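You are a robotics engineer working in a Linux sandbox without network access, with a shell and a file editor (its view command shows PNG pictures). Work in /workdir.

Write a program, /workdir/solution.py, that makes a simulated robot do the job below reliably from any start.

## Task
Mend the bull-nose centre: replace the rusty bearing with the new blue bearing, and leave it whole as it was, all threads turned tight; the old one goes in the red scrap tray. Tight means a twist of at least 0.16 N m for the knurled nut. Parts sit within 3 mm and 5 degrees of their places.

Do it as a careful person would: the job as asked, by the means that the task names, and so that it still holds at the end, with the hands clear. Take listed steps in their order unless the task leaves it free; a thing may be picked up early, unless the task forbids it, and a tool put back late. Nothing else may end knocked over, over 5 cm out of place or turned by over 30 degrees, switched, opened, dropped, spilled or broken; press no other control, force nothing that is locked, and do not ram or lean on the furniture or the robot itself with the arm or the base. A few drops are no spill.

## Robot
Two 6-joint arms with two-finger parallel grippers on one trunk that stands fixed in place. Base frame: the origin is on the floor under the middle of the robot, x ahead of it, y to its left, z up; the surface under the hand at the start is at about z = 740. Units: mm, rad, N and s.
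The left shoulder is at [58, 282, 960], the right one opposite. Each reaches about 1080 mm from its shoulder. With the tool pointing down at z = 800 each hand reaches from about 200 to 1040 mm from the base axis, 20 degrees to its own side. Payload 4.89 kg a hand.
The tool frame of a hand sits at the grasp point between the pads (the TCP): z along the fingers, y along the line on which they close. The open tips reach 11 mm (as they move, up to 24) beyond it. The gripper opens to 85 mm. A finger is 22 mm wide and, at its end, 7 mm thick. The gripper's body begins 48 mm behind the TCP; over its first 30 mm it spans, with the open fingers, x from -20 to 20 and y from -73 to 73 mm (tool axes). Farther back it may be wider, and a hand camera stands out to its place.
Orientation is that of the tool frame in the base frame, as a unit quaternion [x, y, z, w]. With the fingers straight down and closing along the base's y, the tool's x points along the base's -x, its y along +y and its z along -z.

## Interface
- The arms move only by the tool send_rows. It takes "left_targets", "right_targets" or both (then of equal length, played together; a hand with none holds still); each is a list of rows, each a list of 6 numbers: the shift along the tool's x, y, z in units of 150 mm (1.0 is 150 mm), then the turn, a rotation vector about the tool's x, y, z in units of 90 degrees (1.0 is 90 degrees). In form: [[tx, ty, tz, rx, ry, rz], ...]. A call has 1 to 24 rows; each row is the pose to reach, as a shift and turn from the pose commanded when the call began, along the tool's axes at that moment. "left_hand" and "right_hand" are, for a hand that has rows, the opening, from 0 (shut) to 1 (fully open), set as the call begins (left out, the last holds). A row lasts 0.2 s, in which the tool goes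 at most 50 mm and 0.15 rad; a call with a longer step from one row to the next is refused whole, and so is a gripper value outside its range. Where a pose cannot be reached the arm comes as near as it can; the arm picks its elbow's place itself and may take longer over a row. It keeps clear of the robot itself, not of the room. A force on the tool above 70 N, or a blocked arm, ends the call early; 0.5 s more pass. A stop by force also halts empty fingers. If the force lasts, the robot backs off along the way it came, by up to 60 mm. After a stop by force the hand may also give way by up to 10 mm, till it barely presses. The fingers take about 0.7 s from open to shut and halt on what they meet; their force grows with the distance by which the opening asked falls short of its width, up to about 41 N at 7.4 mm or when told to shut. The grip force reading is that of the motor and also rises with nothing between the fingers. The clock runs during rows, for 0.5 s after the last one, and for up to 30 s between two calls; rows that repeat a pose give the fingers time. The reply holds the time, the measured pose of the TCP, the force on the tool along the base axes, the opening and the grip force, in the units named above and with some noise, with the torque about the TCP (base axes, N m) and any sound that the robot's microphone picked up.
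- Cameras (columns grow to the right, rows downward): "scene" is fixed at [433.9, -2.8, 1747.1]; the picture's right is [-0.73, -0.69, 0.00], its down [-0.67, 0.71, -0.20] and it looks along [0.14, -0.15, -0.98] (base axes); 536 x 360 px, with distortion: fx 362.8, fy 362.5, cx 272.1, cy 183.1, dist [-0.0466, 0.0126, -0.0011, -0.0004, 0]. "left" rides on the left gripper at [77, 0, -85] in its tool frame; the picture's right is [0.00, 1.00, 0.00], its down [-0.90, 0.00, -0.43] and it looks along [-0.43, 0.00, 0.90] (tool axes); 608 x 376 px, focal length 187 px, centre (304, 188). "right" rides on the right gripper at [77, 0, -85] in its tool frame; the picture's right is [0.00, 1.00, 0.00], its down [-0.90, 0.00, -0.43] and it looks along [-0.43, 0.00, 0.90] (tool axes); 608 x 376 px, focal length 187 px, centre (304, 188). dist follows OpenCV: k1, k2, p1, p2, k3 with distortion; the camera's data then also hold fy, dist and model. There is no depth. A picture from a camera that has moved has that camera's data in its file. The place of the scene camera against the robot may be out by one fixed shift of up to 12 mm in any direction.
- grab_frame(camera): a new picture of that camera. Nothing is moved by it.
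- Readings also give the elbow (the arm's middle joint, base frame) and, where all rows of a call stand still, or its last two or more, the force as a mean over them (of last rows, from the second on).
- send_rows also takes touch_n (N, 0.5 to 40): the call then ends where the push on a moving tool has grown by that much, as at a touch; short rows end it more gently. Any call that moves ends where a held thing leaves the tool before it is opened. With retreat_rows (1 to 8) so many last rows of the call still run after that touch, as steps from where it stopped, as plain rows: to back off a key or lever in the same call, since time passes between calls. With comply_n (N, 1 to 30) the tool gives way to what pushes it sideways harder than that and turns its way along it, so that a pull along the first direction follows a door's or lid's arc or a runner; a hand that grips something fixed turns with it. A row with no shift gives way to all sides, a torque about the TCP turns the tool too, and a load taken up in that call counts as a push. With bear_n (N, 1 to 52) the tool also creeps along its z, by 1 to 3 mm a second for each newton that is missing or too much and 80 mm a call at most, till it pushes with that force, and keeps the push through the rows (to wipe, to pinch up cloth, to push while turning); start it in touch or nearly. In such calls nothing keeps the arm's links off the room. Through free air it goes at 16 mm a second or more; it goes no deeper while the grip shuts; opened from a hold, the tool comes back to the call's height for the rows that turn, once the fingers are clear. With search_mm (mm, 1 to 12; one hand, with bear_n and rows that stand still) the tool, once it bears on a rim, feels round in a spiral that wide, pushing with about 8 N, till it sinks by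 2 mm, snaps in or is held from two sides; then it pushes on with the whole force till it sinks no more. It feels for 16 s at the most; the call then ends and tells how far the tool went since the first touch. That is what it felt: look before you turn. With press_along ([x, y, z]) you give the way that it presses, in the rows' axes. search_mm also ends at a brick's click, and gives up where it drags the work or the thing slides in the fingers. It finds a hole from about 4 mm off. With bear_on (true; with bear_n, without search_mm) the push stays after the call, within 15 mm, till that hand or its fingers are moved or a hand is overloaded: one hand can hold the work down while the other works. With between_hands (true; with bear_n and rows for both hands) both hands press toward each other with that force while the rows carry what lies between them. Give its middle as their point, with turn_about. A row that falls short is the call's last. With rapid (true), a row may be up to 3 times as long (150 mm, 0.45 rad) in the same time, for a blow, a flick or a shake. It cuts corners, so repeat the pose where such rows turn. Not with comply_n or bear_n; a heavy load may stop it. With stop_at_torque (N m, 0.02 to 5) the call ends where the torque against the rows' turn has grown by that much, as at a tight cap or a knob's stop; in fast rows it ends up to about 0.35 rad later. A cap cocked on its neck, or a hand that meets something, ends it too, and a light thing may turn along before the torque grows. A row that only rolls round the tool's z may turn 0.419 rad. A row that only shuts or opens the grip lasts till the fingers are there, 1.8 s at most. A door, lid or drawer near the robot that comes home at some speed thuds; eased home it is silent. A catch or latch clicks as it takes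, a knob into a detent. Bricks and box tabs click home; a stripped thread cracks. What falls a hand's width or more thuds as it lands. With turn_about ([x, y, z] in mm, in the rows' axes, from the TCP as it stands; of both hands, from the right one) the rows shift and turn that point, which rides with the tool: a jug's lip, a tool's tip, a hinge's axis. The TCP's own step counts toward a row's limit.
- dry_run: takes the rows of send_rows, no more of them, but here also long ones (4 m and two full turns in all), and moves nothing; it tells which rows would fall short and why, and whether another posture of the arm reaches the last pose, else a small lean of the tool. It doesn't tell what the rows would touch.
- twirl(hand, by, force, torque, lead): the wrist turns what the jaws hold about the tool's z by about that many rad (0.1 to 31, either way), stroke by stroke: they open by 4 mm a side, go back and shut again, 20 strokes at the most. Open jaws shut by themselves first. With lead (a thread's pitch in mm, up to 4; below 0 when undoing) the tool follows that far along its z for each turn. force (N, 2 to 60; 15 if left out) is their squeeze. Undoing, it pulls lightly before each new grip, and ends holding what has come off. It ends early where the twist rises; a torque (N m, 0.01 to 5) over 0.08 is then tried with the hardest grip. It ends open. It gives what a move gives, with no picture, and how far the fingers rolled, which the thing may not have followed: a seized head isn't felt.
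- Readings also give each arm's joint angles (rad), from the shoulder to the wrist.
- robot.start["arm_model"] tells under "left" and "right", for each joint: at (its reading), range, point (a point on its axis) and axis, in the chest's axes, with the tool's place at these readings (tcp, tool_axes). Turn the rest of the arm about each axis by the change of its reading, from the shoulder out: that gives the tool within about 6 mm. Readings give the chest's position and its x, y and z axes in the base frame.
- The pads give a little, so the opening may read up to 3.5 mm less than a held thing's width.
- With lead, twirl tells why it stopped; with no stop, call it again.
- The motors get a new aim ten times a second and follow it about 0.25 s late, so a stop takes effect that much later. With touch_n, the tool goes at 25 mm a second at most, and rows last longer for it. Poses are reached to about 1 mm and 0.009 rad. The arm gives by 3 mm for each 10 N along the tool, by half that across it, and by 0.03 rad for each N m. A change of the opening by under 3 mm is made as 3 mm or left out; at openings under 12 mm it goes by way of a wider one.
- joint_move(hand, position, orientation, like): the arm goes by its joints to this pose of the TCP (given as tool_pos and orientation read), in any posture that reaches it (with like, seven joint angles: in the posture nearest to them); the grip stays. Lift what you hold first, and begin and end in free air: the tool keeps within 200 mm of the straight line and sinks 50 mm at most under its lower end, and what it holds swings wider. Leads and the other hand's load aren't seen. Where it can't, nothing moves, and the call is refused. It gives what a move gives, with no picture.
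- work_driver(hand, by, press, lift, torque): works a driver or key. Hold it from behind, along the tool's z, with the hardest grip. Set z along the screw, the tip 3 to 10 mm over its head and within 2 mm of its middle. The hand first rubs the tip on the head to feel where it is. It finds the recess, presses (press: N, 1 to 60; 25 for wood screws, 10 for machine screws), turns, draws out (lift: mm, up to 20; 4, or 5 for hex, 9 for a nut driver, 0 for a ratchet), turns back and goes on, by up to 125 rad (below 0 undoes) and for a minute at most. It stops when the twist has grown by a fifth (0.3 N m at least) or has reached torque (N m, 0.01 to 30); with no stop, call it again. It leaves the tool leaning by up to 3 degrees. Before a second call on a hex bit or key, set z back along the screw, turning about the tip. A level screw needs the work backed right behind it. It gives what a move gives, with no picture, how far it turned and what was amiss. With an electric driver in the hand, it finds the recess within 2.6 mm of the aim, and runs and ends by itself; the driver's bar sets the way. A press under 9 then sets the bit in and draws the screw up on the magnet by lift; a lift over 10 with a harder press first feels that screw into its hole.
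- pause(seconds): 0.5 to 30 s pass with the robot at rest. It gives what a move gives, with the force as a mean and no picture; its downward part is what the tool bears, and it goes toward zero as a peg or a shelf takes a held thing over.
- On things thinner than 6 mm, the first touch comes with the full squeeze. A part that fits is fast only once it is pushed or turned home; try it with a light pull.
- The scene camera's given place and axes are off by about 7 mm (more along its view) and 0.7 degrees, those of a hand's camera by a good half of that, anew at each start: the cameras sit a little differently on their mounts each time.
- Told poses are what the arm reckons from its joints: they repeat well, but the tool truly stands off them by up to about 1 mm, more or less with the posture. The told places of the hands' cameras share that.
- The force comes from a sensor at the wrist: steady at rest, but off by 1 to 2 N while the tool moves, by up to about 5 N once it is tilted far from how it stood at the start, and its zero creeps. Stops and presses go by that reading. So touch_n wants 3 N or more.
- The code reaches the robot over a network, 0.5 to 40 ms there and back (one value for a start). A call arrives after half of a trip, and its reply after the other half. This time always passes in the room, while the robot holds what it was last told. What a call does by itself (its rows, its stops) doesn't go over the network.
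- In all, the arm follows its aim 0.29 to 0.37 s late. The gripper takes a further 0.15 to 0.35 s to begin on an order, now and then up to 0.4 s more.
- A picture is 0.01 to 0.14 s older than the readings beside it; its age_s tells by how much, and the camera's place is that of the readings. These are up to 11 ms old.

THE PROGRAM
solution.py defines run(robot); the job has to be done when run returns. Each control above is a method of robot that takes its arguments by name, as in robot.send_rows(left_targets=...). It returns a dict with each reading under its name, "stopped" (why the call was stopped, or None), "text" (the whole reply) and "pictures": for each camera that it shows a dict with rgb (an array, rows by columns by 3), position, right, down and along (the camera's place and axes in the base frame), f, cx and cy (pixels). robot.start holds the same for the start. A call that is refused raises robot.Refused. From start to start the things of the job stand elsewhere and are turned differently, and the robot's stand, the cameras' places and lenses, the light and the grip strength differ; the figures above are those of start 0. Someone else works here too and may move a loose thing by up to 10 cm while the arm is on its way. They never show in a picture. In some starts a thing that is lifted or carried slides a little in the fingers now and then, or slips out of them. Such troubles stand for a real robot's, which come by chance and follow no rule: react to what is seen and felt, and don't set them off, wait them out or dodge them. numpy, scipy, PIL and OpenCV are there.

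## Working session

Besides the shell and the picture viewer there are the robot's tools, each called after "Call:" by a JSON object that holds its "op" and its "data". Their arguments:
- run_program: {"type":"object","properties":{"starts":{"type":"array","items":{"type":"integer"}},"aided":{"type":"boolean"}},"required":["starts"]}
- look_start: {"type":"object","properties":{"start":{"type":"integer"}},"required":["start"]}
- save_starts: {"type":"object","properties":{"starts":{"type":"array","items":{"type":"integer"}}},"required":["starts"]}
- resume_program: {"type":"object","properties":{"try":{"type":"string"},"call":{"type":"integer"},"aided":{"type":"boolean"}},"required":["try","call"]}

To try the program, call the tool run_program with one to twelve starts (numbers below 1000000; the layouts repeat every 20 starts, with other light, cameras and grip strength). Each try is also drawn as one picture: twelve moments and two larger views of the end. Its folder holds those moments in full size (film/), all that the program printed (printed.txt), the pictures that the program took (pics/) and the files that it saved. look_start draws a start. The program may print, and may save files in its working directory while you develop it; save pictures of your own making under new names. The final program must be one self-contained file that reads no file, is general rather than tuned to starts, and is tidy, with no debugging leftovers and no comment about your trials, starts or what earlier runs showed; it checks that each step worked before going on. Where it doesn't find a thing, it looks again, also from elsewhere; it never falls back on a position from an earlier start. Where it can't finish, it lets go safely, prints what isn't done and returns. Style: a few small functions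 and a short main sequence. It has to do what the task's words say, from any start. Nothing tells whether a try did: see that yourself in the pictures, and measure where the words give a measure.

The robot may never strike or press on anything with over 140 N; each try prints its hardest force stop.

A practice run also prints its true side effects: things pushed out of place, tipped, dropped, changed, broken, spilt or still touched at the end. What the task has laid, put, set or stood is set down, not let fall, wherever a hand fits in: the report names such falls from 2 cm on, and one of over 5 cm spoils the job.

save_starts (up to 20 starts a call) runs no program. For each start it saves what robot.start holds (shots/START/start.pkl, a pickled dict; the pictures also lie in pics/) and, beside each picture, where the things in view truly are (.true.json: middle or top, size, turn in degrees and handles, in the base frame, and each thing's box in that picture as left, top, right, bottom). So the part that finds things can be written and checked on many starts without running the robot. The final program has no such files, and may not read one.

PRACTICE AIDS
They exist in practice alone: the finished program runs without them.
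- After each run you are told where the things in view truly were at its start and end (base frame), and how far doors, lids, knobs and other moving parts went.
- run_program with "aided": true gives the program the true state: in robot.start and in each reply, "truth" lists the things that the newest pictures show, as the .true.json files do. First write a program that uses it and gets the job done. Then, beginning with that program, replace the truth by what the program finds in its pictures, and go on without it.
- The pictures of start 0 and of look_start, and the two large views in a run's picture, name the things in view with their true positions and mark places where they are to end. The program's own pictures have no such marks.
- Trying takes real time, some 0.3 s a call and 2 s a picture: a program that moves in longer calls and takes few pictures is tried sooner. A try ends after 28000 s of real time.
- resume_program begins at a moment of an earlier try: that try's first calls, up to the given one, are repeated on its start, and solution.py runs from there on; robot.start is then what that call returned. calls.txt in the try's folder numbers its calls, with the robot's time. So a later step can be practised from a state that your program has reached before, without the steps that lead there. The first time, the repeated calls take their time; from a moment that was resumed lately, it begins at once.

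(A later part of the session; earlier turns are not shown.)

```bash
cd /workdir; cp dev/src.py solution.py; wc solution.py; cat solution.py
```

```text
  624  3472 28571 solution.py
"""Mend the bull-nose centre: the rusty bearing goes in the scrap tray and the blue one takes its place.

Lengths are in mm and angles in rad, in the base frame. The tool points down, except to turn a part over,
and its yaw is 0 when the fingers close along y. Things are found with the hand cameras and checked by touch.
"""
from collections import namedtuple

import cv2
import numpy as np
from scipy import ndimage
from scipy.spatial.transform import Rotation

TABLE = 740.0
TRAVEL = 925.0    # TCP height at which a held part clears the shaft
SURVEY = 1090.0   # TCP height that clears everything on the bench
REST = 1130.0     # TCP height of an idle arm
NEAR = 50.0       # TCP height over a part's top for a close look
PITCH = 1.5       # of the nut's thread
THREAD = 8.0      # how much higher the nut sits when it is loose
STROKE = 5.2      # roll of the wrist in one grip
TIGHT = 0.25      # N m
IN_TRAY = 64.0    # a bearing this near the tray's middle is inside it
MEETING = np.array([520.0, 0.0, 1100.0])   # where a part goes from one hand to the other
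HINGE = np.sqrt([0.5, 0.5, 0.0])           # the tools lean about this line to face each other
SLANTS = (0, 0, 1, -1)                     # yaws for one look or grip after another
# Where to look from in a search; y counts toward the arm's own side.
STATIONS = ((640, 200), (640, -80), (740, 90), (520, 60), (480, -160), (720, 280), (520, 330), (720, -20))
# How near a hand on the bench can come to the shaft, by the shaft's bearing from the camera's side (degrees).
ELBOW_ROOM = {0: 125, 22: 120, 30: 55, 45: 60, 60: 80, 80: 95, 105: 95, 120: 80, 135: 60, 160: 75, 180: 73}

# Circles are (radius, height). face: circles on the thing that show its tint, give or take spread, and no edge
# stronger than grain; edges: the circles that show from above; clarity: how well they have to match a picture;
# shiny: the face can mirror a lamp, and is then too bright to show its tint.
Looks = namedtuple('Looks', 'tint spread grain face edges clarity shiny', defaults=[False])
# seat: height of the underside in the assembly; bite: how far above the underside the finger tips end;
# underside: the looks of a part that lies upside down, where they differ enough to tell.
Thing = namedtuple('Thing', 'name width height seat bite looks underside', defaults=[None])
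RACES = ((17.3, 11), (14.7, 11), (10, 11), (7.5, 11))
NUT = Thing('nut', 30, 17, 870, 2.0,
            Looks(0.17 + 0.19j, 0.09, 0.55, ((3, 17), (9, 17)), ((14.3, 17),), 0.42),
            Looks(0.17 + 0.19j, 0.09, 0.55, ((10, 17),), ((14.3, 17), (6, 17)), 0.46))
COLLAR = Thing('collar', 34, 14, 855, 5.0,
               Looks(0.32 - 0.36j, 0.25, 1, ((12, 14),), ((17, 13.5), (7.7, 14)), 0.46, True))
CONE = Thing('cone', 58, 39, 820, 5.0,
             Looks(0.17 + 0.13j, 0.09, 0.55, ((14, 39), (17, 39)), ((20, 39), (11, 39)), 0.35, True),
             Looks(0.17 + 0.13j, 0.09, 0.55, ((23, 39),), ((28.7, 39), (17.7, 39)), 0.48, True))
RUSTY = Thing('rusty bearing', 35, 11, 844, 1.2,
              Looks(0.45 + 0j, 0.2, 1, ((12.4, 11),), RACES, 0.4))
BLUE = Thing('blue bearing', 35, 11, 844, 1.2,
             Looks(-0.18 + 0.56j, 0.45, 1, ((12.4, 11),), RACES, 0.4))
CENTRE = Thing('centre', 140, 147, None, None,
               Looks(-0.08 + 0.47j, 0.33, 1, ((40, 10),), ((15, 146.5), (15, 130.5)), 0.3))
TRAY = Thing('scrap tray', 150, 25, None, None,
             Looks(1.25 + 0.1j, 0.6, 1, None, None, None))


class Trouble(Exception):
    """The job can't go on."""


class Mishap(Trouble):
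    """A step went wrong in a way that another try may mend."""


def distance(a, b):
    return np.linalg.norm(np.subtract(a, b), axis=-1)


def grid(xy, span, step, z):
    steps = np.arange(-span, span + step / 2, step)
    return np.stack(np.broadcast_arrays(xy[0] + steps[:, None], xy[1] + steps, z), axis=-1)


def circle(radius, z, count):
    angles = np.arange(count) * 2 * np.pi / count
    return np.c_[radius * np.cos(angles), radius * np.sin(angles), np.full(count, z)]


def down(yaw, lean=0.0):
    return Rotation.from_rotvec(lean * HINGE) * Rotation.from_euler('yz', [np.pi, yaw])


def tips(opening):
    """How far the finger tips reach beyond the TCP."""
    return 11 + 57.15 * (np.sqrt(1 - (opening / 114.3 - 0.103) ** 2) - 0.767)


def grip_height(part, floor):
    return floor + part.bite + tips(part.width)


class View:
    """A picture, read at points of the room.

    A tint is log(red / green) + 1j * log(blue / green), less that of the green bench top.
    """

    def __init__(self, picture, eye):
        self.eye = eye
        self.axes = np.transpose([picture['right'], picture['down'], picture['along']])
        self.focal, self.middle = picture['f'], picture['cx'] + 1j * picture['cy']
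        red, green, blue = cv2.split(np.log(cv2.GaussianBlur(picture['rgb'].astype(float), (0, 0), 0.7) + 12))
        tint, light = red - green + 1j * (blue - green), (red + green + blue) / 3
        bench = tint[(tint.real < -0.08) & (tint.imag < 0.02) & (light > 3.7)]
        self.tint = tint - np.median(bench.real) - 1j * np.median(bench.imag)
        self.glare = green > np.log(250)
        # Squared slopes give an edge's direction whichever side is brighter.
        edges = sum(((cv2.Sobel(layer, -1, 1, 0) + 1j * cv2.Sobel(layer, -1, 0, 1)) / 8) ** 2
                    for layer in (1.4 * tint.real, 1.4 * tint.imag, light))
        strength = np.sqrt(np.abs(edges)) + 1e-9
        self.edges = edges / strength / (strength + 0.1)

    def pixels(self, points):
        right, below, depth = np.moveaxis((points - self.eye) @ self.axes, -1, 0)
        return self.middle + self.focal * (right + 1j * below) / np.maximum(depth, 1e-3)

    def read(self, layer, points, outside=0.0):
        at = self.pixels(points)
        return ndimage.map_coordinates(layer, [at.imag, at.real], order=1, cval=outside)

    def outline(self, edges, feet):
        """How well the picture's edges follow a thing's circles if it stands at each of these points."""
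        rim = np.vstack([circle(radius, z, 36) for radius, z in edges])
        points = feet[:, None] + rim
        along = self.pixels(points + np.cross([0, 0, 0.05], rim)) - self.pixels(points)
        return -np.mean(self.read(self.edges, points) * np.exp(-2j * np.angle(along)), axis=1).real

    def coloured(self, looks):
        tinted = (np.abs(self.tint - looks.tint) < looks.spread) | (self.glare & looks.shiny)
        return 1.0 * (tinted & (np.abs(self.edges) < looks.grain))

    def find(self, thing, around, span, floor=TABLE):
        """The middle of a thing that stands, either way up, within span of a place, or None."""
        if thing is TRAY:
            points = grid(around, span + TRAY.width / 2, 2.0, floor + TRAY.height / 2)
            blobs, _ = ndimage.label(self.read(self.coloured(TRAY.looks), points) > 0.5)
            blob = points[blobs == 1 + np.bincount(blobs.ravel(), minlength=2)[1:].argmax()]
            return np.array(cv2.minAreaRect(np.float32(blob[:, :2]))[0]) if len(blob) > 1500 else None
        xy = self.match(thing.looks, around, span, floor)
        return self.match(thing.underside, around, span, floor) if xy is None else xy

    def match(self, looks, around, span, floor=TABLE):
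        """The middle of a round thing with these looks, or None."""
        if looks is None:
            return None
        coloured = self.coloured(looks)
        feet = grid(around, span, 2.0, floor).reshape(-1, 3)
        for radius, z in looks.face:
            feet = feet[self.read(coloured, feet[:, None] + circle(radius, z, 8)).mean(axis=1) > 0.55]
        if not len(feet):
            return None
        scores = self.outline(looks.edges, feet)
        # The camera's distance is not exact, so neither is the size at which the thing shows.
        sizes = [np.multiply(looks.edges, (size, 1)) for size in np.linspace(0.94, 1.06, 13)]
        for step in (0.5, 0.1):
            feet = grid(feet[scores.argmax()], 4 * step, step, floor).reshape(-1, 3)
            scores = np.max([self.outline(circles, feet) for circles in sizes], axis=0)
        return feet[scores.argmax(), :2] if scores.max() > looks.clarity else None

    def bare_spots(self, around):
        """Places with plain bench top all round them."""
        points = grid(around, 400, 4.0, TABLE)
        bare = ndimage.median_filter(np.abs(self.read(self.tint, points, outside=1.0)), 3) < 0.14
        return points[4.0 * ndimage.distance_transform_edt(np.pad(bare, 1))[1:-1, 1:-1] > 68][:, :2]


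class Arm:
    """One arm, with the orientation last commanded and the part in its hand."""

    def __init__(self, robot, side):
        self.robot, self.side, self.sign = robot, side, 1 if side == 'left' else -1
        self.pivot = robot.start['arm_model'][side]['point'][0][:2]
        self.adopt(robot.start)
        self.load = None
        # In the tool's axes: the middle of the load's underside, and the camera's place.
        self.load_foot = None
        self.mount = self.turn.inv().apply(robot.start['pictures'][side]['position'] - self.position)

    def reading(self, name):
        return np.array(self.reply[f'{self.side}_{name}'], float)

    @property
    def position(self):
        return self.reading('tool_pos')

    @property
    def z(self):
        return self.position[2]

    def adopt(self, reply):
        """Take the measured orientation as the commanded one."""
        self.reply = reply
        self.turn = Rotation.from_quat(self.reading('orientation'))
        fingers, joints = self.turn.apply((0, 0, 1)), self.reading('joint angles')
        self.lean = np.arctan2(np.cross(HINGE, fingers)[2], -fingers[2])
        rough = self.sign * (joints[6] - joints[0])
        self.yaw = rough - (down(rough, self.lean).inv() * self.turn).as_rotvec()[2]

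    def reaches(self, xy, z=TRAVEL):
        """With the tool down, the TCP stays within a ball about a point on the first joint's axis."""
        return np.hypot(distance(xy, self.pivot), z - 680) < 926

    def send(self, moves, opening=None, **options):
        """Play rows of (x, y, z, yaw, lean), counted from where the tool is. True if they ended at a touch."""
        back = self.turn.inv()
        turns = [down(self.yaw + move[3], self.lean + move[4]) for move in moves]
        options[self.side + '_targets'] = [[*back.apply(move[:3]) / 150, *(back * turn).as_rotvec() / (np.pi / 2)]
                                           for move, turn in zip(moves, turns)]
        if opening is not None:
            options[self.side + '_hand'] = min(opening / 85, 1.0)
        self.reply = self.robot.send_rows(**options)
        self.turn, self.yaw, self.lean = turns[-1], self.yaw + moves[-1][3], self.lean + moves[-1][4]
        stopped = self.reply['stopped'] or ''
        touched = "row's line" in stopped
        fell_short = (stopped and not touched) or 'out of reach' in self.reply['text']
        if fell_short:
            self.adopt(self.reply)
        if self.load and ('left the tool' in stopped or self.reading('width') < self.load.width / 2):
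            raise Mishap(f'the {self.release().name} slipped out of the hand')
        if fell_short and 'search_mm' not in options:
            raise Mishap(f'the {self.side} arm fell short ({stopped or "out of reach"})')
        return touched

    def go(self, xy=None, z=None, yaw=None, lean=0.0, step=40.0, **options):
        """Move in a straight line; what is None stays as it is. True if it ended at a touch."""
        way = np.array([*((0, 0) if xy is None else xy - self.position[:2]),
                        0 if z is None else z - self.z, 0 if yaw is None else yaw - self.yaw, lean - self.lean])
        rows = int(max(np.linalg.norm(way[:3]) / step, np.linalg.norm(way[3:]) / 0.13)) + 1
        calls = rows // 23 + 1
        moves = [*np.linspace(0, way / calls, rows // calls + 2)[1:], way / calls]
        if any(self.send(moves, **options) for _ in range(calls)):
            return True
        return np.linalg.norm(way[:3]) > 200 and self.go(xy, z, yaw, lean)   # a long way ends a few mm off

    def face(self, point=MEETING, gap=130.0, upright=False, **options):
        """Stand gap short of a point, on the line along which the hands meet."""
        lean = -self.sign * np.pi / 2
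        x, y, z = point - down(0, lean).apply((0, 0, gap))
        return self.go((x, y), z, 0, 0 if upright else lean, **options)

    def stay(self, opening=None, **options):
        self.send(np.zeros((3, 5)), opening, **options)

    def feel(self, z, force=4.0):
        """Creep up or down to a height. True if something was in the way."""
        return self.go(z=z, step=1.5, touch_n=force)

    def sound(self, floor, opening):
        """The height of what lies under the finger tips, felt for down to floor."""
        self.stay(opening)
        self.feel(floor + tips(opening))
        top = self.z - tips(opening)
        self.go(z=self.z + 8)
        return top

    def grip(self, part, foot):
        """Shut on a part whose underside is at foot; the jaws centre it along their own line."""
        self.stay(0)
        if abs(self.reading('width') - part.width) > 3:
            self.stay(part.width + 20)
            raise Mishap(f'the fingers missed the {part.name}')
        self.load = part
        self.load_foot = self.turn.inv().apply(foot - self.position) * [1, 0, 1]

    def release(self):
        part, self.load = self.load, None
        self.stay(self.reading('width') + 14)
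        return part

    def rest(self):
        self.go(z=max(self.z, TRAVEL + 10))
        self.go((430, 400 * self.sign), REST, 0)

    def look(self):
        picture = self.robot.grab_frame(camera=self.side)['pictures'][self.side]
        return View(picture, self.position + Rotation.from_quat(self.reading('orientation')).apply(self.mount))


class Job:
    """The steps of the repair, with the places where things were last seen."""

    def __init__(self, robot):
        self.robot = robot
        self.arms = [Arm(robot, 'right'), Arm(robot, 'left')]
        self.fitter = self.arms[0]   # the arm that works on the shaft
        self.slant = 0               # the yaw preferred for the next grip
        self.places = {}

    @property
    def axis(self):
        return self.places[CENTRE]

    def on_shaft(self, thing):
        return distance(self.places[thing], self.axis) < 40

    def clear_way_for(self, arm):
        for other in self.arms:
            if other is not arm and other.z < REST - 10:
                other.rest()

    def arm_for(self, thing, preferred):
        for arm in (preferred, *self.arms):
            if arm.reaches(self.places[thing]):
                return arm
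        raise Trouble(f'the {thing.name} is out of reach')

    # Looking

    def search(self, *things):
        """Look down from one place after another until two views agree on where each unplaced thing is."""
        sightings = {thing: [] for thing in things if thing not in self.places}
        arm = self.fitter
        for x, y in STATIONS:
            if not sightings:
                return
            self.clear_way_for(arm)
            arm.go((x, y * arm.sign), SURVEY, 0, opening=85)
            view = arm.look()
            for thing in list(sightings):
                xy = view.find(thing, (680, 0), 420)
                if xy is not None and any(distance(xy, other) < 20 for other in sightings[thing]):
                    self.places[thing] = xy
                    del sightings[thing]
                elif xy is not None:
                    sightings[thing].append(xy)
        if sightings:
            raise Trouble('cannot find the ' + ' or the '.join(thing.name for thing in sightings))

    def survey(self):
        """Find the work, and choose the arm that reaches most of it."""
        self.arms[1].rest()
        self.search(CENTRE, BLUE, TRAY)
        self.fitter = max(self.arms, key=lambda arm: [
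            arm.reaches(self.places[thing], TRAVEL + 45) for thing in (CENTRE, BLUE, TRAY)])
        self.clear_way_for(self.fitter)

    def see_nut(self, xy, yaw):
        """A close look at the nut on the shaft."""
        for height in (NEAR, 2 * NEAR):
            self.fitter.go(xy, NUT.seat + NUT.height + height, yaw, opening=NUT.width + 16)
            seen = self.fitter.look().find(NUT, xy, 24, NUT.seat)
            if seen is not None:
                return seen
        raise Trouble('cannot see the nut on the centre')

    def gauge(self):
        """Find the shaft's axis by gripping the nut crosswise, and true the camera on it."""
        arm = self.fitter
        arm.go(self.axis, TRAVEL + 25, 0)
        sightings = {yaw: self.see_nut(self.axis, yaw) for yaw in (-np.pi / 2, np.pi / 2)}
        axis = sum(sightings.values()) / 2
        for index, yaw in enumerate((np.pi / 2, 0)):
            arm.go(axis, yaw=yaw)
            if arm.go(z=grip_height(NUT, NUT.seat), step=4, touch_n=8):
                raise Trouble('the fingers do not fit round the nut')
            arm.grip(NUT, np.append(axis, NUT.seat))
            axis[index] = arm.position[index]
            arm.release()
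        sightings[0] = self.see_nut(axis, 0)
        arm.mount += np.mean([down(yaw).inv().apply([*axis - seen, 0]) for yaw, seen in sightings.items()], axis=0)
        self.places.update({thing: axis for thing in (CENTRE, NUT, COLLAR, CONE, RUSTY)})

    def hover(self, arm, thing):
        """Come over a thing on the bench; follow it if it has been moved, and turn the camera if it does not show."""
        xy = self.places.pop(thing)
        for yaw in SLANTS:
            arm.go(xy, TRAVEL, yaw)
            seen = arm.look().find(thing, xy, 130)
            if seen is None:
                continue
            self.places[thing] = seen
            if not arm.reaches(seen):
                break
            if distance(seen, xy) < 20:
                return
            xy = seen
        raise Mishap(f'the {thing.name} is not where it was')

    # Work on the shaft

    def stack_top(self, part):
        """Feel, with a finger each side of the shaft, for the stack's top, down to just under this part's."""
        arm = self.fitter
        arm.go(z=TRAVEL + 25)
        arm.go(self.axis, yaw=0)
        return arm.sound(part.seat + part.height - 6, 20)

    def turn_nut(self, by, **options):
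        """One stroke with the nut in the hand, then a light pull. True if the thread holds the nut."""
        arm = self.fitter
        arm.go(z=arm.z + PITCH * by / (2 * np.pi), yaw=arm.yaw + by, **options)
        level = arm.z
        arm.feel(level + 7, 4.0 + options.get('bear_n', 0))
        return arm.z < level + 2

    def take_off(self, part, top):
        """Lift a part off the shaft; the nut is unscrewed first."""
        arm = self.fitter
        arm.stay(part.width + 16)
        arm.go(z=grip_height(part, top - part.height), step=15)
        for _ in range(12):
            if part is NUT:
                arm.go(yaw=-arm.sign * arm.reading('joint angles')[0] - STROKE / 2)
            arm.grip(part, np.append(self.axis, arm.z - grip_height(part, 0)))
            if part is not NUT or not self.turn_nut(STROKE):
                return arm.go(z=max(TRAVEL, arm.z), step=8)
            arm.release()
        raise Trouble('the nut does not come off')

    def screw_down(self):
        """Start the nut on its thread and turn it tight."""
        arm = self.fitter
        if not self.turn_nut(-2.0, bear_n=6):
            raise Mishap('the nut does not take its thread')
        arm.release()
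        arm.go(self.axis, grip_height(NUT, NUT.seat + THREAD - 1))
        for _ in range(5):
            arm.adopt(self.robot.twirl(hand=arm.side, by=25.0, force=30, lead=PITCH, torque=TIGHT))
            if 'torque asked for' in (arm.reply['stopped'] or ''):
                return
        raise Mishap('the nut does not come tight')

    def fit(self, arm):
        """Lower the load over the shaft, and feel that it sits at its height."""
        part = arm.load
        hold = down(0).apply(arm.load_foot)
        seat = part.seat + (THREAD if part is NUT else 0) - hold[2]
        aim = self.axis - hold[:2]
        arm.go(aim, TRAVEL, 0)
        self.places[part] = self.axis
        arm.feel(TRAVEL - 10)
        arm.go(aim, arm.z - 2)
        for snags in range(5):
            arm.feel(seat - 4, 5.0)
            if arm.z < seat + 1.5:
                break
            if snags == 2:
                arm.stay(bear_n=8, search_mm=3.5)
            else:
                arm.go(z=arm.z + 1)
        if arm.z > seat + 13:
            raise Mishap(f'the {part.name} does not go over the shaft')
        if part is NUT:
            self.screw_down()
        else:
            arm.release()
        if abs(self.stack_top(part) - part.seat - part.height) > 1.5:
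            raise Mishap(f'the {part.name} is not down on its seat')
        arm.go(z=TRAVEL)

    # Work on the bench

    def grip_yaw(self, part):
        """A yaw that keeps the hand clear of the stack, and the fingers clear of all neighbours."""
        def merit(yaw):
            x, y = {}, {}
            for thing, xy in self.places.items():
                x[thing], y[thing], _ = down(yaw).inv().apply([*xy - self.places[part], 0])
            room = np.interp(np.degrees(np.arctan2(abs(y[CENTRE]), x[CENTRE])), *zip(*ELBOW_ROOM.items()))
            gaps = [np.hypot(max(abs(x[thing]) - 12, 0), max(abs(y[thing]) - part.width / 2 - 20, 0)) - thing.width / 2
                    for thing in self.places if thing is not part]
            return 3 * min(np.hypot(x[CENTRE], y[CENTRE]) - room, 15) + min(*gaps, 6) - 2 * abs(yaw - self.slant)

        return max(np.radians(np.arange(-90, 91, 5)), key=merit)

    def inspect(self, arm, part):
        """Come close over a part on the bench. True if it lies upside down."""
        self.hover(arm, part)
        arm.go(self.places[part], yaw=self.grip_yaw(part), opening=part.width + 20)
        arm.go(z=TABLE + part.height + NEAR)
        view = arm.look()
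        underside = view.match(part.underside, self.places[part], 20)
        seen = view.find(part, self.places[part], 20) if underside is None else underside
        if seen is None:
            raise Mishap(f'the {part.name} is no longer there')
        self.places[part] = seen
        arm.go(seen)
        if part is COLLAR:   # the right way up, it stands on its spigot, with the flange 4 mm higher
            return arm.sound(TABLE + 6, 27) < TABLE + part.height - 2
        return underside is not None

    def pick_up(self, arm, part):
        """Lift a part from the bench. One that lay badly has to be parked and taken afresh."""
        overturned = self.inspect(arm, part)
        arm.stay(part.width + 20)
        cramped = arm.go(z=grip_height(part, TABLE), step=4, touch_n=6)
        if cramped:
            arm.go(z=arm.z + 1.5)
        arm.grip(part, np.append(self.places[part], TABLE))
        arm.go(z=TRAVEL, step=25)
        if overturned:
            self.turn_over(arm)
        if overturned or cramped:
            raise Mishap(f'the {part.name} lay ' + ('upside down' if overturned else 'in a tight place'))

    def set_down(self, arm, xy):
        """Stand the load at a place, and see that it is there."""
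        part = arm.load
        self.places[part] = xy
        arm.go(xy, TRAVEL, 0)
        arm.go(z=grip_height(part, TABLE) + 20)
        arm.feel(grip_height(part, TABLE) - 5, 3.5)
        arm.release()
        arm.go(z=TABLE + part.height + NEAR)
        seen = arm.look().find(part, xy, 12)
        arm.go(z=TRAVEL)
        if seen is None:
            raise Mishap(f'the {part.name} does not stand where it was put')

    def park(self, arm):
        """Put the load on bare bench that both arms reach."""
        for _ in range(4):
            spots = arm.look().bare_spots(self.axis)
            good = (distance(spots, self.axis) > 135) & (spots[:, 0] < self.axis[0])
            for other in self.arms:
                good &= other.reaches(spots, TRAVEL + 45)
            if good.any():
                return self.set_down(arm, min(spots[good], key=lambda spot: distance(spot, self.axis)))
            arm.go((arm.position[:2] + (480, 0)) / 2, TRAVEL + 20, 0)
        raise Trouble(f'there is no room for the {arm.load.name}')

    def scrap(self, arm):
        """Put the load in the middle of the tray, and see that the tray is still round it."""
        part = arm.load
        self.hover(arm, TRAY)
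        self.set_down(arm, self.places[TRAY])
        self.hover(arm, TRAY)
        if distance(self.places[part], self.places[TRAY]) > IN_TRAY:
            raise Mishap(f'the {part.name} is not in the tray')

    def fell_in_tray(self, arm, part):
        self.clear_way_for(arm)
        self.hover(arm, TRAY)
        seen = arm.look().find(part, self.places[TRAY], IN_TRAY)
        return seen is not None and distance(seen, self.places[TRAY]) < IN_TRAY

    def turn_over(self, giver):
        """Pass the load to the other hand, which takes it from the opposite side."""
        taker, part = self.arms[giver is self.arms[0]], giver.load
        giver.face(upright=True)
        giver.face()
        taker.face(upright=True, opening=part.width + 20)
        taker.face()
        try:
            giver.face(gap=0)
            foot = giver.position + giver.turn.apply(giver.load_foot - (0, 0, part.height))
            taker.face(foot, grip_height(part, 0) + 45)
            if taker.face(foot, grip_height(part, 0), step=4, touch_n=8):
                raise Mishap(f'the other hand does not fit round the {part.name}')
            taker.grip(part, foot)
            giver.release()
        finally:
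            giver.face(step=15)
            taker.face(step=15)
        self.clear_way_for(taker)
        taker.face(upright=True)

    # Whole moves

    def free_hands(self):
        """Bring low hands up, and park what they still hold; what will not lift is left where it is."""
        for arm in self.arms:
            if arm.z < TRAVEL - 2:
                if arm.load and arm.go(z=TRAVEL, step=3, touch_n=12):
                    arm.release()
                arm.go(z=TRAVEL)
            if arm.load:
                self.clear_way_for(arm)
                self.park(arm)

    def fetch(self, arm, part):
        self.clear_way_for(arm)
        if self.on_shaft(part):
            top = self.stack_top(part)
            if top > part.seat + part.height - 2:
                return self.take_off(part, top)
            arm.go(z=TRAVEL)
        self.pick_up(arm, part)

    def move(self, part, put):
        """Fetch a part and put it away; where one arm cannot do both, it is handed over by way of the bench."""
        goal = TRAY if put == self.scrap else CENTRE
        for attempt, slant in enumerate(3 * SLANTS):
            self.slant = slant
            try:
                self.free_hands()
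                self.search(part, goal)
                putter = self.arm_for(goal, self.fitter)
                if goal is TRAY and attempt > 3 and self.fell_in_tray(putter, part):
                    return print(f'The {part.name} has fallen into the tray, and stays where it is.')
                taker = self.fitter if self.on_shaft(part) else self.arm_for(part, putter)
                self.fetch(taker, part)
                if taker is putter:
                    return put(putter)
            except Mishap as mishap:
                print(f'Trying again: {mishap}.')
        raise Trouble(f'the {part.name} could not be moved')

    def withdraw(self):
        """Set down whatever is still held, and take both hands away."""
        for _ in range(3):
            try:
                self.free_hands()
                for arm in self.arms:
                    arm.rest()
                return
            except (Trouble, self.robot.Refused) as trouble:
                print(f'The hands are not clear yet: {trouble}.')


def run(robot):
    job = Job(robot)
    steps = [(NUT, job.park), (COLLAR, job.park), (CONE, job.park), (RUSTY, job.scrap),
             (BLUE, job.fit), (CONE, job.fit), (COLLAR, job.fit), (NUT, job.fit)]
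    try:
        job.survey()
        job.gauge()
        while steps:
            job.move(*steps[0])
            steps.pop(0)
        print('Done: the blue bearing is in, the nut is tight and the rusty bearing is in the tray.')
    except (Trouble, robot.Refused) as trouble:
        print(f'Stopped: {trouble}. Not done:', ', '.join(f'{put.__name__} the {part.name}' for part, put in steps))
    job.withdraw()
```

Call:
{"op": "run_program", "data": {"starts": [121,122,123,124,125,126,127,128,129,130,131,132]}}

```text
start 121: the program ran to its end; ended at 766 s after 280 calls; force stops 0; side effects: none; picture: runs/045_start121/film.png
truly, at the start (base frame, mm): blue bearing middle [662.0, 18.0, 745.0], turned 162.0 degrees; centre cone middle [740.0, 50.0, 839.0], turned -90.0 degrees; brass clamp collar middle [740.0, 50.0, 862.0], turned -90.0 degrees; knurled nut middle [740.0, 50.0, 878.0], turned -90.0 degrees; centre scrap top [758.0, -96.0, 744.0], turned -5.0 degrees; red scrap tray middle [758.0, -96.0, 752.0], turned -5.0 degrees
truly, at the end (base frame, mm): blue bearing middle [740.0, 50.0, 849.0], turned 137.0 degrees; centre cone middle [740.0, 50.0, 839.0], turned -90.0 degrees; brass clamp collar middle [740.0, 50.0, 862.0], turned -80.0 degrees; knurled nut middle [740.0, 50.0, 879.0], turned -21.0 degrees; rusty bearing middle [761.0, -98.0, 749.0], turned -90.0 degrees; centre scrap top [758.0, -96.0, 744.0], turned -5.0 degrees
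Trying again: the cone slipped out of the hand.
Done: the blue bearing is in, the nut is tight and the rusty bearing is in the tray.

start 122: the program ran to its end; ended at 740 s after 265 calls; force stops 0; side effects: none; picture: runs/045_start122/film.png
truly, at the start (base frame, mm): blue bearing middle [604.0, 171.0, 745.0], turned -31.0 degrees; centre cone middle [640.0, 50.0, 839.0], turned -90.0 degrees; brass clamp collar middle [640.0, 50.0, 862.0], turned -90.0 degrees; knurled nut middle [640.0, 50.0, 878.0], turned -90.0 degrees; centre scrap top [661.0, -175.0, 744.0], turned -66.0 degrees; red scrap tray middle [661.0, -175.0, 752.0], turned -66.0 degrees
truly, at the end (base frame, mm): blue bearing middle [640.0, 50.0, 849.0], turned -30.0 degrees; centre cone middle [640.0, 50.0, 839.0], turned -90.0 degrees; brass clamp collar middle [640.0, 50.0, 862.0], turned -90.0 degrees; knurled nut middle [640.0, 50.0, 879.0], turned -31.0 degrees; rusty bearing middle [665.0, -174.0, 749.0], turned -90.0 degrees; centre scrap top [661.0, -175.0, 744.0], turned -66.0 degrees
Done: the blue bearing is in, the nut is tight and the rusty bearing is in the tray.

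start 123: the program ran to its end; ended at 726 s after 262 calls; force stops 0; side effects: none; picture: runs/045_start123/film.png
truly, at the start (base frame, mm): blue bearing middle [609.0, -71.0, 745.0], turned 6.0 degrees; centre cone middle [690.0, 0.0, 839.0], turned -90.0 degrees; brass clamp collar middle [690.0, 0.0, 862.0], turned -90.0 degrees; knurled nut middle [690.0, 0.0, 878.0], turned -90.0 degrees; centre scrap top [561.0, -267.0, 744.0], turned -126.0 degrees; red scrap tray middle [561.0, -267.0, 752.0], turned -126.0 degrees
truly, at the end (base frame, mm): blue bearing middle [690.0, 0.0, 849.0], turned 7.0 degrees; centre cone middle [690.0, 0.0, 839.0], turned -90.0 degrees; brass clamp collar middle [690.0, 0.0, 862.0], turned -90.0 degrees; knurled nut middle [690.0, 0.0, 879.0], turned -16.0 degrees; rusty bearing middle [564.0, -268.0, 749.0], turned -90.0 degrees; centre scrap top [561.0, -267.0, 744.0], turned -126.0 degrees; red scrap tray middle [561.0, -267.0, 752.0], turned -126.0 degrees
Done: the blue bearing is in, the nut is tight and the rusty bearing is in the tray.

start 124: the program ran to its end; ended at 813 s after 295 calls; force stops 0; side effects: none; picture: runs/045_start124/film.png
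truly, at the start (base frame, mm): blue bearing middle [664.0, -35.0, 745.0], turned -100.0 degrees; centre cone middle [840.0, 50.0, 839.0], turned -90.0 degrees; brass clamp collar middle [840.0, 50.0, 862.0], turned -90.0 degrees; knurled nut middle [840.0, 50.0, 878.0], turned -90.0 degrees; centre scrap top [899.0, -158.0, 744.0], turned -100.0 degrees; red scrap tray middle [899.0, -158.0, 752.0], turned -100.0 degrees
truly, at the end (base frame, mm): centre cone middle [840.0, 50.0, 839.0], turned -90.0 degrees; brass clamp collar middle [840.0, 50.0, 862.0], turned -90.0 degrees; knurled nut middle [840.0, 50.0, 879.0], turned 32.0 degrees; rusty bearing middle [905.0, -158.0, 749.0], turned -90.0 degrees; centre scrap top [899.0, -158.0, 744.0], turned -100.0 degrees
Done: the blue bearing is in, the nut is tight and the rusty bearing is in the tray.

start 125: the program ran to its end; ended at 743 s after 270 calls; force stops 0; side effects: none; picture: runs/045_start125/film.png
truly, at the start (base frame, mm): blue bearing middle [640.0, 28.0, 745.0], turned 7.0 degrees; centre cone middle [740.0, 0.0, 839.0], turned -90.0 degrees; brass clamp collar middle [740.0, 0.0, 862.0], turned -90.0 degrees; knurled nut middle [740.0, 0.0, 878.0], turned -90.0 degrees; centre scrap top [594.0, -216.0, 744.0], turned 9.0 degrees; red scrap tray middle [594.0, -216.0, 752.0], turned 9.0 degrees
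truly, at the end (base frame, mm): blue bearing middle [740.0, 0.0, 849.0], turned 7.0 degrees; centre cone middle [740.0, 0.0, 839.0], turned -90.0 degrees; brass clamp collar middle [740.0, 0.0, 862.0], turned -90.0 degrees; knurled nut middle [740.0, 0.0, 879.0], turned -20.0 degrees; rusty bearing middle [596.0, -216.0, 749.0], turned -90.0 degrees; centre scrap top [594.0, -216.0, 744.0], turned 9.0 degrees
Trying again: the collar is no longer there.
Done: the blue bearing is in, the nut is tight and the rusty bearing is in the tray.

start 126: the program ran to its end; ended at 747 s after 263 calls; force stops 0; side effects: none; picture: runs/045_start126/film.png
truly, at the start (base frame, mm): blue bearing middle [828.0, 51.0, 745.0], turned -160.0 degrees; centre cone middle [740.0, 50.0, 839.0], turned -90.0 degrees; brass clamp collar middle [740.0, 50.0, 862.0], turned -90.0 degrees; knurled nut middle [740.0, 50.0, 878.0], turned -90.0 degrees; centre scrap top [508.0, -86.0, 744.0], turned 64.0 degrees; red scrap tray middle [508.0, -86.0, 752.0], turned 64.0 degrees
truly, at the end (base frame, mm): centre cone middle [740.0, 50.0, 839.0], turned -90.0 degrees; brass clamp collar middle [740.0, 50.0, 862.0], turned -90.0 degrees; knurled nut middle [740.0, 50.0, 878.0], turned 24.0 degrees; rusty bearing middle [511.0, -88.0, 749.0], turned -90.0 degrees; centre scrap top [508.0, -86.0, 744.0], turned 64.0 degrees
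Done: the blue bearing is in, the nut is tight and the rusty bearing is in the tray.

start 127: the program ran to its end; ended at 749 s after 261 calls; force stops 0; side effects: none; picture: runs/045_start127/film.png
truly, at the start (base frame, mm): blue bearing middle [710.0, -75.0, 745.0], turned -72.0 degrees; centre cone middle [690.0, 50.0, 839.0], turned -90.0 degrees; brass clamp collar middle [690.0, 50.0, 862.0], turned -90.0 degrees; knurled nut middle [690.0, 50.0, 878.0], turned -90.0 degrees; centre scrap top [608.0, -192.0, 744.0], turned -90.0 degrees; red scrap tray middle [608.0, -192.0, 752.0], turned -90.0 degrees
truly, at the end (base frame, mm): blue bearing middle [690.0, 50.0, 849.0], turned -72.0 degrees; centre cone middle [690.0, 50.0, 839.0], turned -90.0 degrees; brass clamp collar middle [690.0, 50.0, 862.0], turned -90.0 degrees; knurled nut middle [690.0, 50.0, 879.0], turned -30.0 degrees; rusty bearing middle [611.0, -193.0, 749.0], turned -90.0 degrees; centre scrap top [608.0, -192.0, 744.0], turned -90.0 degrees
Done: the blue bearing is in, the nut is tight and the rusty bearing is in the tray.

start 128: the program ran to its end; ended at 731 s after 260 calls; force stops 0; side effects: none; picture: runs/045_start128/film.png
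truly, at the start (base frame, mm): blue bearing middle [538.0, 72.0, 745.0], turned -81.0 degrees; centre cone middle [640.0, 50.0, 839.0], turned -90.0 degrees; brass clamp collar middle [640.0, 50.0, 862.0], turned -90.0 degrees; knurled nut middle [640.0, 50.0, 878.0], turned -90.0 degrees; centre scrap top [660.0, -144.0, 744.0], turned -96.0 degrees; red scrap tray middle [660.0, -144.0, 752.0], turned -96.0 degrees
truly, at the end (base frame, mm): blue bearing middle [640.0, 50.0, 849.0], turned -81.0 degrees; centre cone middle [640.0, 50.0, 839.0], turned -90.0 degrees; brass clamp collar middle [640.0, 50.0, 862.0], turned -90.0 degrees; knurled nut middle [640.0, 50.0, 879.0], turned -30.0 degrees; rusty bearing middle [662.0, -145.0, 749.0], turned -90.0 degrees; centre scrap top [660.0, -144.0, 744.0], turned -96.0 degrees
Done: the blue bearing is in, the nut is tight and the rusty bearing is in the tray.

start 129: the program ran to its end; ended at 740 s after 261 calls; force stops 0; side effects: none; picture: runs/045_start129/film.png
truly, at the start (base frame, mm): blue bearing middle [695.0, -79.0, 745.0], turned -141.0 degrees; centre cone middle [690.0, 50.0, 839.0], turned -90.0 degrees; brass clamp collar middle [690.0, 50.0, 862.0], turned -90.0 degrees; knurled nut middle [690.0, 50.0, 878.0], turned -90.0 degrees; centre scrap top [653.0, -185.0, 744.0], turned 179.0 degrees; red scrap tray middle [653.0, -185.0, 752.0], turned 179.0 degrees
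truly, at the end (base frame, mm): blue bearing middle [690.0, 50.0, 849.0], turned -165.0 degrees; centre cone middle [690.0, 50.0, 839.0], turned -90.0 degrees; brass clamp collar middle [690.0, 50.0, 862.0], turned -90.0 degrees; knurled nut middle [690.0, 50.0, 879.0], turned -29.0 degrees; rusty bearing middle [658.0, -186.0, 749.0], turned -90.0 degrees; centre scrap top [653.0, -185.0, 744.0], turned 179.0 degrees
Done: the blue bearing is in, the nut is tight and the rusty bearing is in the tray.

start 130: the program ran to its end; ended at 782 s after 292 calls; force stops 0; side effects: none; picture: runs/045_start130/film.png
truly, at the start (base frame, mm): blue bearing middle [860.0, 37.0, 745.0], turned -100.0 degrees; centre cone middle [740.0, 0.0, 839.0], turned -90.0 degrees; brass clamp collar middle [740.0, 0.0, 862.0], turned -90.0 degrees; knurled nut middle [740.0, 0.0, 878.0], turned -90.0 degrees; centre scrap top [673.0, -161.0, 744.0], turned -124.0 degrees; red scrap tray middle [673.0, -161.0, 752.0], turned -124.0 degrees
truly, at the end (base frame, mm): blue bearing middle [740.0, 0.0, 849.0], turned -91.0 degrees; centre cone middle [740.0, 0.0, 839.0], turned -90.0 degrees; brass clamp collar middle [740.0, 0.0, 862.0], turned -90.0 degrees; knurled nut middle [740.0, 0.0, 879.0], turned -16.0 degrees; rusty bearing middle [678.0, -161.0, 749.0], turned -90.0 degrees; centre scrap top [673.0, -161.0, 744.0], turned -124.0 degrees
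Done: the blue bearing is in, the nut is tight and the rusty bearing is in the tray.

start 131: the program ran to its end; ended at 752 s after 264 calls; force stops 0; side effects: none; picture: runs/045_start131/film.png
truly, at the start (base frame, mm): blue bearing middle [664.0, -141.0, 745.0], turned -25.0 degrees; centre cone middle [740.0, 0.0, 839.0], turned -90.0 degrees; brass clamp collar middle [740.0, 0.0, 862.0], turned -90.0 degrees; knurled nut middle [740.0, 0.0, 878.0], turned -90.0 degrees; centre scrap top [792.0, -126.0, 744.0], turned 30.0 degrees
truly, at the end (base frame, mm): blue bearing middle [740.0, 0.0, 849.0], turned -24.0 degrees; centre cone middle [740.0, 0.0, 839.0], turned -90.0 degrees; brass clamp collar middle [740.0, 0.0, 862.0], turned -90.0 degrees; knurled nut middle [740.0, 0.0, 878.0], turned -24.0 degrees; rusty bearing middle [794.0, -128.0, 749.0], turned -90.0 degrees; centre scrap top [792.0, -126.0, 744.0], turned 30.0 degrees
Done: the blue bearing is in, the nut is tight and the rusty bearing is in the tray.

start 132: the program ran to its end; ended at 729 s after 259 calls; force stops 0; side effects: none; picture: runs/045_start132/film.png
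truly, at the start (base frame, mm): blue bearing middle [585.0, -111.0, 745.0], turned -91.0 degrees; centre cone middle [690.0, -50.0, 839.0], turned -90.0 degrees; brass clamp collar middle [690.0, -50.0, 862.0], turned -90.0 degrees; knurled nut middle [690.0, -50.0, 878.0], turned -90.0 degrees; centre scrap top [648.0, -351.0, 744.0], turned -95.0 degrees; red scrap tray middle [648.0, -351.0, 752.0], turned -95.0 degrees
truly, at the end (base frame, mm): blue bearing middle [690.0, -50.0, 849.0], turned -90.0 degrees; centre cone middle [690.0, -50.0, 839.0], turned -90.0 degrees; brass clamp collar middle [690.0, -50.0, 862.0], turned -90.0 degrees; knurled nut middle [690.0, -50.0, 879.0], turned -13.0 degrees; rusty bearing middle [652.0, -353.0, 749.0], turned -90.0 degrees; centre scrap top [648.0, -351.0, 744.0], turned -95.0 degrees; red scrap tray middle [648.0, -351.0, 752.0], turned -95.0 degrees
Done: the blue bearing is in, the nut is tight and the rusty bearing is in the tray.
```

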